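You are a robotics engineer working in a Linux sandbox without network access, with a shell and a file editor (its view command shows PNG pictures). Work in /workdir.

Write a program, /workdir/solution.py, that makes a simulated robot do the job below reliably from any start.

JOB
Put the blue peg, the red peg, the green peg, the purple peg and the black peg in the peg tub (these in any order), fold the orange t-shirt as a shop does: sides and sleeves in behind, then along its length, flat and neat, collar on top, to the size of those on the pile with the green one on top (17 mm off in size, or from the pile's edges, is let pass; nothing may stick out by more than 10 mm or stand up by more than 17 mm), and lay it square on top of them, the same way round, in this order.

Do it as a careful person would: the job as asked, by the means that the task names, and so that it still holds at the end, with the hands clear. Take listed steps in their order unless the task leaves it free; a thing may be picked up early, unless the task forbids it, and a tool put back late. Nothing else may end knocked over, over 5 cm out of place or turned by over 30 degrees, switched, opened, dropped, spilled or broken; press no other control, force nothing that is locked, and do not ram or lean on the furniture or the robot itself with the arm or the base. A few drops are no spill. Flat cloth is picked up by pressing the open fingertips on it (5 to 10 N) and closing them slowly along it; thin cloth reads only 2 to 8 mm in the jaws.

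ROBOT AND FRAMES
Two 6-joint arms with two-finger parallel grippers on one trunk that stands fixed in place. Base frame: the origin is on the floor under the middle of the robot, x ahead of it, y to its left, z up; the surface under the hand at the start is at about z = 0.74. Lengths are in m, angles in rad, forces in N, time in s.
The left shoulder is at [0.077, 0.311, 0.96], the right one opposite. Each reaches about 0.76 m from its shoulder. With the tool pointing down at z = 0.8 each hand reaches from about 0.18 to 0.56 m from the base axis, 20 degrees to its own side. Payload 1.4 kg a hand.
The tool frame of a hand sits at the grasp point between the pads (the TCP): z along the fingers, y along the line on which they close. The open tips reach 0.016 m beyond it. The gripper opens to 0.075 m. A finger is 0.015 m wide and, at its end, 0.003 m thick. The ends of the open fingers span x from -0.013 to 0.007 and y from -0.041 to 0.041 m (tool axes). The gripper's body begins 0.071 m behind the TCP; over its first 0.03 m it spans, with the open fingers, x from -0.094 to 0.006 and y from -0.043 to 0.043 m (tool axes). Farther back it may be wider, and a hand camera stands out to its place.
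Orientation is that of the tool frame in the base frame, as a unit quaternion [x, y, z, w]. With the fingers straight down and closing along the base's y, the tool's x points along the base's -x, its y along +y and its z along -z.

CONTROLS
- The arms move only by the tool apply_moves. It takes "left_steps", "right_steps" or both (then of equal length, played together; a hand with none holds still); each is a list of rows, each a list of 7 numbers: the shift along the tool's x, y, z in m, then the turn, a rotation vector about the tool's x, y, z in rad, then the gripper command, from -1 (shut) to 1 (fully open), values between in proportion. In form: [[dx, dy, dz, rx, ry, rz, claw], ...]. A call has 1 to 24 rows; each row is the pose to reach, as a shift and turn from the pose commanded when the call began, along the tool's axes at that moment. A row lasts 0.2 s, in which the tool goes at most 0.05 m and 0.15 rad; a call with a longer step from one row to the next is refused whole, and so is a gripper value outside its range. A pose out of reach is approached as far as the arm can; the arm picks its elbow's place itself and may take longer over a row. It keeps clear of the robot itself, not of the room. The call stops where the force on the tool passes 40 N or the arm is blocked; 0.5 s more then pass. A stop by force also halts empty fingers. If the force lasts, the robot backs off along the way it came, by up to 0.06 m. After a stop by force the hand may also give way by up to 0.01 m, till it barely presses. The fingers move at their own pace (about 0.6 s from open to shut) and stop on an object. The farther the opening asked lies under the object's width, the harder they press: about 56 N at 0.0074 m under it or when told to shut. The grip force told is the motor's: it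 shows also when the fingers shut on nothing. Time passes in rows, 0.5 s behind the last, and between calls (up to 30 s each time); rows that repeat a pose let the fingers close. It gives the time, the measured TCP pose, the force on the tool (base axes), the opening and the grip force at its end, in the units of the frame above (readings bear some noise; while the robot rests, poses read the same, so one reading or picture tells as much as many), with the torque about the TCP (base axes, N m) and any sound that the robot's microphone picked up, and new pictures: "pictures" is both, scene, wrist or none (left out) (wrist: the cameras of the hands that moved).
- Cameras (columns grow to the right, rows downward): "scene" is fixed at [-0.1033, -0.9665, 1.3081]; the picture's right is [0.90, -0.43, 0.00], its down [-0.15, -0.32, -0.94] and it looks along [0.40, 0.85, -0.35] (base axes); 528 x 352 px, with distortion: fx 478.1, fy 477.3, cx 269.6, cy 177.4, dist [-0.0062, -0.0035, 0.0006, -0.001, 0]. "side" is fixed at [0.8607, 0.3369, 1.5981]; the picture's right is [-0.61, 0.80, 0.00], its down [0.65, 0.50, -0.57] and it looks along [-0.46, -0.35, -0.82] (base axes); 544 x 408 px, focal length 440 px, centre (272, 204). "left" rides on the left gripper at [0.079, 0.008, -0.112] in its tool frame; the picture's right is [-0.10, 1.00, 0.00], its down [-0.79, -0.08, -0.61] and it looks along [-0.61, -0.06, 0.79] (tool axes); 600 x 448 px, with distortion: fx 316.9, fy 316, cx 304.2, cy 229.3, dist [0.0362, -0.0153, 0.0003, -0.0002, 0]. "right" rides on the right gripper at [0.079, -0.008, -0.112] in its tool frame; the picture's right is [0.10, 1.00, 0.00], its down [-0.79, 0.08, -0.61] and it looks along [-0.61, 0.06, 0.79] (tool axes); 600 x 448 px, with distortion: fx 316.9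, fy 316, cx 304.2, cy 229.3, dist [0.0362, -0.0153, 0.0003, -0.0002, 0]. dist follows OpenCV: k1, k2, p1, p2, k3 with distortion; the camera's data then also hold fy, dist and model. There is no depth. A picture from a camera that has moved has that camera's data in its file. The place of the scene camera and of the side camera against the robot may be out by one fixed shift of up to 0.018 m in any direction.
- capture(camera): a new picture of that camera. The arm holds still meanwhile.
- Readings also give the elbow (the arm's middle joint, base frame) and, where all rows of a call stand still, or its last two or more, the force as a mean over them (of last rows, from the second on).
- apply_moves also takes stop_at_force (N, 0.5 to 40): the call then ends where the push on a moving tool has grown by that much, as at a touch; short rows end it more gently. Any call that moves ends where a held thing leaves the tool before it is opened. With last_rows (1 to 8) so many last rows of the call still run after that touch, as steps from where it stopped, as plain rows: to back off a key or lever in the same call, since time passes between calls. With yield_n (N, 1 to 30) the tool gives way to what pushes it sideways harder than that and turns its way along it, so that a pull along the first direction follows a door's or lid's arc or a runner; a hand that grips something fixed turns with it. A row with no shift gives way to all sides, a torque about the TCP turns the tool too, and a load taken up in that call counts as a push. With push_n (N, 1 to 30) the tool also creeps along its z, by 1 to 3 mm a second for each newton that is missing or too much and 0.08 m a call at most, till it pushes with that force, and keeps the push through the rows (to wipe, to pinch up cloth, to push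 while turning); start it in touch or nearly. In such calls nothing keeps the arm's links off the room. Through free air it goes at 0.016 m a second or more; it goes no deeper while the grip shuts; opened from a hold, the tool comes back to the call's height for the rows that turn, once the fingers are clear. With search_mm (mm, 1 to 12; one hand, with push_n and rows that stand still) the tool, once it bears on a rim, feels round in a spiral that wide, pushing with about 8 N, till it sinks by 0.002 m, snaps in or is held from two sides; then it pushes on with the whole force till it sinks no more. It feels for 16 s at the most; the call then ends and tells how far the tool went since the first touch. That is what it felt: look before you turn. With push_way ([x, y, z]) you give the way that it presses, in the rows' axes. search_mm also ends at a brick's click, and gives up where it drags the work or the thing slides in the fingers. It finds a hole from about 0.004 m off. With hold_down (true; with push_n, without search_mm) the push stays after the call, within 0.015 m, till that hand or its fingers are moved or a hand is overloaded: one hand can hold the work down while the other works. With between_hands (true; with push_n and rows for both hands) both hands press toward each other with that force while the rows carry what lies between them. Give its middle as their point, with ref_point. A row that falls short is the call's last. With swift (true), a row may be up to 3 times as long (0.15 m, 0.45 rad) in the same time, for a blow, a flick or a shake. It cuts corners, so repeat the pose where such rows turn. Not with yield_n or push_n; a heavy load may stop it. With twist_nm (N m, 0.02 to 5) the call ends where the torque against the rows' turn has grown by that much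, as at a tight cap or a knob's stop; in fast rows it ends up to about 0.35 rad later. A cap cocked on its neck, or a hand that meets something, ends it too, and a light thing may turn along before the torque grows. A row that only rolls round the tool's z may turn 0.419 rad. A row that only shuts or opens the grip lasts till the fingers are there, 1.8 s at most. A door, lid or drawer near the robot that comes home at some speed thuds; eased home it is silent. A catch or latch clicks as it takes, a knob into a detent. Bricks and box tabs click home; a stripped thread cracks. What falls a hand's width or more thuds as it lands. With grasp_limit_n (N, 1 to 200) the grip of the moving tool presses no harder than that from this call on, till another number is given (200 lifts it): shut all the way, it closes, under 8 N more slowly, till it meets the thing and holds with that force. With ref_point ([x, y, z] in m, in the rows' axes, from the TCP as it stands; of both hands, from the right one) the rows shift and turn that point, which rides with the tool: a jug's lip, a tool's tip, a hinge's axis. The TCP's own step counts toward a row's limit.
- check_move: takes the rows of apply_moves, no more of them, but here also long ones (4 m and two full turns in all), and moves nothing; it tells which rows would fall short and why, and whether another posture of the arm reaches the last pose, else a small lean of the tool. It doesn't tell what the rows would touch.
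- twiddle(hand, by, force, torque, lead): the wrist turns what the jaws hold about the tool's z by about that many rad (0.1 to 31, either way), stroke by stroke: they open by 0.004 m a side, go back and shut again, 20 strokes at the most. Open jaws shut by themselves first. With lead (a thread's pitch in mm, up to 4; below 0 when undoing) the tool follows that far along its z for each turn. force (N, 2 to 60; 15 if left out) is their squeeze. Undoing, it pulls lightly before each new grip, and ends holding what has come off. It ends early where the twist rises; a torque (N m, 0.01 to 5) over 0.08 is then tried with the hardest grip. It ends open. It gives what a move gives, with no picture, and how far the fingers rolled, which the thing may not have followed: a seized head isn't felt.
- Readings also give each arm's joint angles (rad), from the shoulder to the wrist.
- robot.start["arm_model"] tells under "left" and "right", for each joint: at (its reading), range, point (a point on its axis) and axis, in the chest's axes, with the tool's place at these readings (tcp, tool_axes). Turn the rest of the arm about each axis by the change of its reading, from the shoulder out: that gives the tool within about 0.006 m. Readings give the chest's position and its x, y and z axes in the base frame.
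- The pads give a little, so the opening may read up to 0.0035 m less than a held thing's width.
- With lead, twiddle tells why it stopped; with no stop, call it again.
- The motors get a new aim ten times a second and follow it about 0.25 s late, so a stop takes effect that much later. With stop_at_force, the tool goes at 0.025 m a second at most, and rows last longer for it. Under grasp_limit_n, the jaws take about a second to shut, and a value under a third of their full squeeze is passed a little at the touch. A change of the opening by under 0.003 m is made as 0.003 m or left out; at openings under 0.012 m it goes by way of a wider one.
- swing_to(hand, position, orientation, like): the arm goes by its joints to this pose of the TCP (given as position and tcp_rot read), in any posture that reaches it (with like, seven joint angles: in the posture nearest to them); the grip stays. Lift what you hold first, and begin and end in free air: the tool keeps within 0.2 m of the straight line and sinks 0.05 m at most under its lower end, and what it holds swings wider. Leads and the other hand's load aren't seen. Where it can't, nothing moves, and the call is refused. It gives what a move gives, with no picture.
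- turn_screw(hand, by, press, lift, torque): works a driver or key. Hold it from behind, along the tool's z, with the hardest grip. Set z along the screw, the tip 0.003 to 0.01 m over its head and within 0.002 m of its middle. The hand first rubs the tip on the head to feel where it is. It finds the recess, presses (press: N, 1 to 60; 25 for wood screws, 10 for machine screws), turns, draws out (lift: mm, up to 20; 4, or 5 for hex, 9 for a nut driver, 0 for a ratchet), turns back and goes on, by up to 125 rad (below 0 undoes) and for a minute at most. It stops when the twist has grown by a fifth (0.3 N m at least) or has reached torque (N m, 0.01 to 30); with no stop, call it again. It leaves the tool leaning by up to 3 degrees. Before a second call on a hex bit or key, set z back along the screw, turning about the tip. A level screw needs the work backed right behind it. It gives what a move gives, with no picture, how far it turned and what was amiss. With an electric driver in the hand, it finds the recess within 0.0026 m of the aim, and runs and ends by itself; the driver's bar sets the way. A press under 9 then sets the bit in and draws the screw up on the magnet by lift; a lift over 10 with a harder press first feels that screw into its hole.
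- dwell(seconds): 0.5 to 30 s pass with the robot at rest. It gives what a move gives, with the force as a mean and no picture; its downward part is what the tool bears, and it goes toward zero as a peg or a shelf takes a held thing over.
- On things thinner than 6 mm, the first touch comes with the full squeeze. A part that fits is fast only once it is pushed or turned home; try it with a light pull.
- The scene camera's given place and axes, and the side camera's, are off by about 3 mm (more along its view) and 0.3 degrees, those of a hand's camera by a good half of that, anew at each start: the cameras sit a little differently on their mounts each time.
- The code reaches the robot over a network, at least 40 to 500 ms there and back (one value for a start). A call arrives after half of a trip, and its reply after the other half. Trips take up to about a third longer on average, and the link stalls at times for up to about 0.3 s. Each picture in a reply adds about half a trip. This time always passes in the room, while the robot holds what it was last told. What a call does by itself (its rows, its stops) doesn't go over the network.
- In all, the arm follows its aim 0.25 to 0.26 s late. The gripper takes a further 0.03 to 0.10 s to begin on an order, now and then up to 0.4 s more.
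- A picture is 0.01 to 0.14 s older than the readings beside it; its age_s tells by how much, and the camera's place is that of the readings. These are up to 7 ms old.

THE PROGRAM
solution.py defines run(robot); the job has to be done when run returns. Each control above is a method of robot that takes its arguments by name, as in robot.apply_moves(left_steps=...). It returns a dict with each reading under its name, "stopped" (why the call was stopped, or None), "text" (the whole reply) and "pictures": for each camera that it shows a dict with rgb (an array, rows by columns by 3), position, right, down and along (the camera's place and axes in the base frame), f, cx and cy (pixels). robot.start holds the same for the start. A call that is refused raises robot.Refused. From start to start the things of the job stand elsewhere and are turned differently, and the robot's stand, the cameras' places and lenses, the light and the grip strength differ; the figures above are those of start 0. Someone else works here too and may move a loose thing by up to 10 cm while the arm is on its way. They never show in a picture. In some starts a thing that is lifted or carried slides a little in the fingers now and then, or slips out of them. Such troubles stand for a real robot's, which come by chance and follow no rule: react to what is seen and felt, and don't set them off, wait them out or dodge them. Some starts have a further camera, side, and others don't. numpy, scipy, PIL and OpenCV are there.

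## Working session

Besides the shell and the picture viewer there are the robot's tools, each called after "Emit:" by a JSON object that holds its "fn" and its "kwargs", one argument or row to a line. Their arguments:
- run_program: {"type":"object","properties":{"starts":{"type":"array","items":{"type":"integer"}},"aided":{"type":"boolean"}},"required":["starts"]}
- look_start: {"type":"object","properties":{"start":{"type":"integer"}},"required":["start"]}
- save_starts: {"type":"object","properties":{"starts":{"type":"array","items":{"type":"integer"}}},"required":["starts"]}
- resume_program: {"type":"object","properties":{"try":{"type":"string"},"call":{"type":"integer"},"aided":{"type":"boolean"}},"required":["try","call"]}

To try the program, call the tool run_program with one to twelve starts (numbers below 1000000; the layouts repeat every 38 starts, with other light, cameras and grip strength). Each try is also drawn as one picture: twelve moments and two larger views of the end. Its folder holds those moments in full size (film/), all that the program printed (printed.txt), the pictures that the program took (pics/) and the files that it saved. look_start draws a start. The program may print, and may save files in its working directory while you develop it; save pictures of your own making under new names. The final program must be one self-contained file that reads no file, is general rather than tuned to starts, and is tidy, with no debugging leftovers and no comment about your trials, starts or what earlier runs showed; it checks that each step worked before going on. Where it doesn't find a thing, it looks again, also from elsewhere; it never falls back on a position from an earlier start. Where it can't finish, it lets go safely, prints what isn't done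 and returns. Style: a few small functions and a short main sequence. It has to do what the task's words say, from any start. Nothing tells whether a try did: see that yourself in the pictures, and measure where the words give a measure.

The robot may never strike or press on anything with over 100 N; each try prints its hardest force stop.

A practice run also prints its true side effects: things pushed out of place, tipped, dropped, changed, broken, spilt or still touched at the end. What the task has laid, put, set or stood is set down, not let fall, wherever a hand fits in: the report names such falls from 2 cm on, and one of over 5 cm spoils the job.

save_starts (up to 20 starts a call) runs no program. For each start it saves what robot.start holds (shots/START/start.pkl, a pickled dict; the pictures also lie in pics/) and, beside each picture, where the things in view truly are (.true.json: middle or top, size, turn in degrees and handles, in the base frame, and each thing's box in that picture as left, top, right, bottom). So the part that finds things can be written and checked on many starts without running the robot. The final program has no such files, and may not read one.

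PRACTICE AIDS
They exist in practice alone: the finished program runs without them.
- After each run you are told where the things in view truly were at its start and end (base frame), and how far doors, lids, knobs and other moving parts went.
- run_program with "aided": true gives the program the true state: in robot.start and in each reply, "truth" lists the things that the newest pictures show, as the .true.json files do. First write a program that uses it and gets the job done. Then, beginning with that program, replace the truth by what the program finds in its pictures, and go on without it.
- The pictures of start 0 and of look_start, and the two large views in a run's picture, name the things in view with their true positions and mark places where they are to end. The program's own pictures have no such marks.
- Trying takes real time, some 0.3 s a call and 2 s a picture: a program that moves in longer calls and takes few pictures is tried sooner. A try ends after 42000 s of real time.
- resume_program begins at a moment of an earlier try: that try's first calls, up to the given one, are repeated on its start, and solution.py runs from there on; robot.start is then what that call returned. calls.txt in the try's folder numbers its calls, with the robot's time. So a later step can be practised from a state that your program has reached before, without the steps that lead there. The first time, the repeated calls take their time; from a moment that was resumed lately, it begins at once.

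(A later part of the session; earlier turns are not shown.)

View /workdir/dev/end027.png

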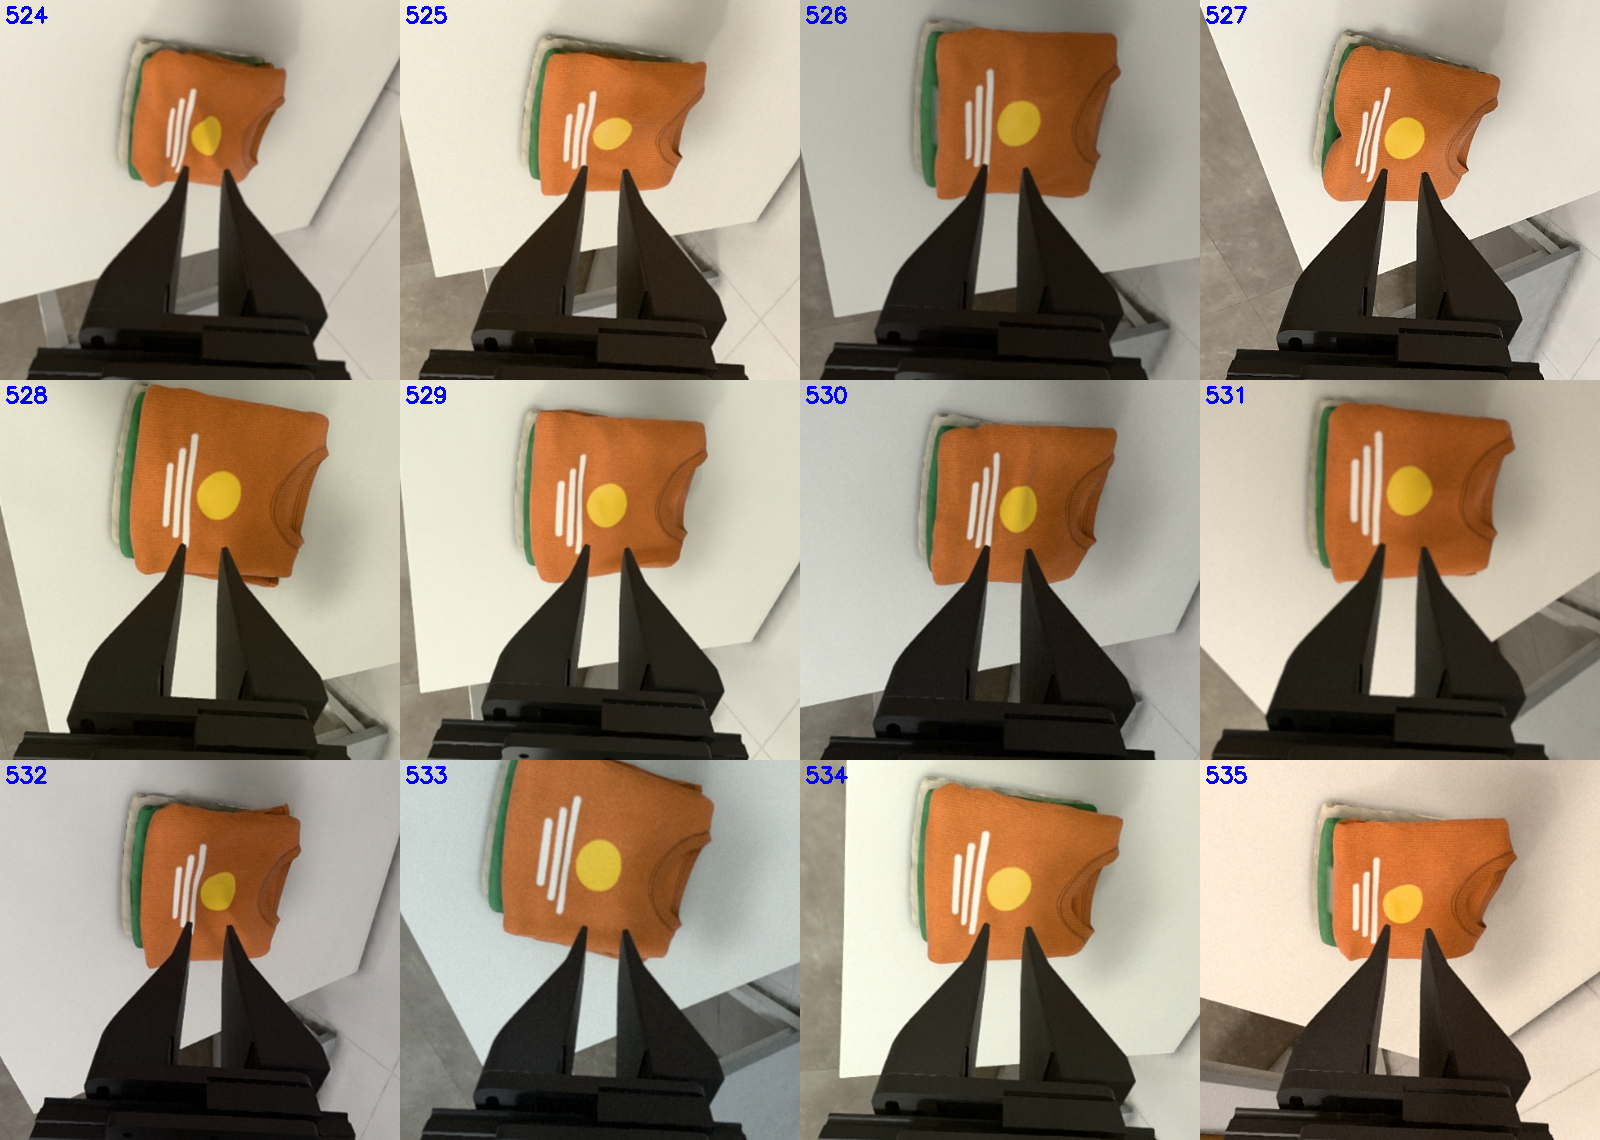

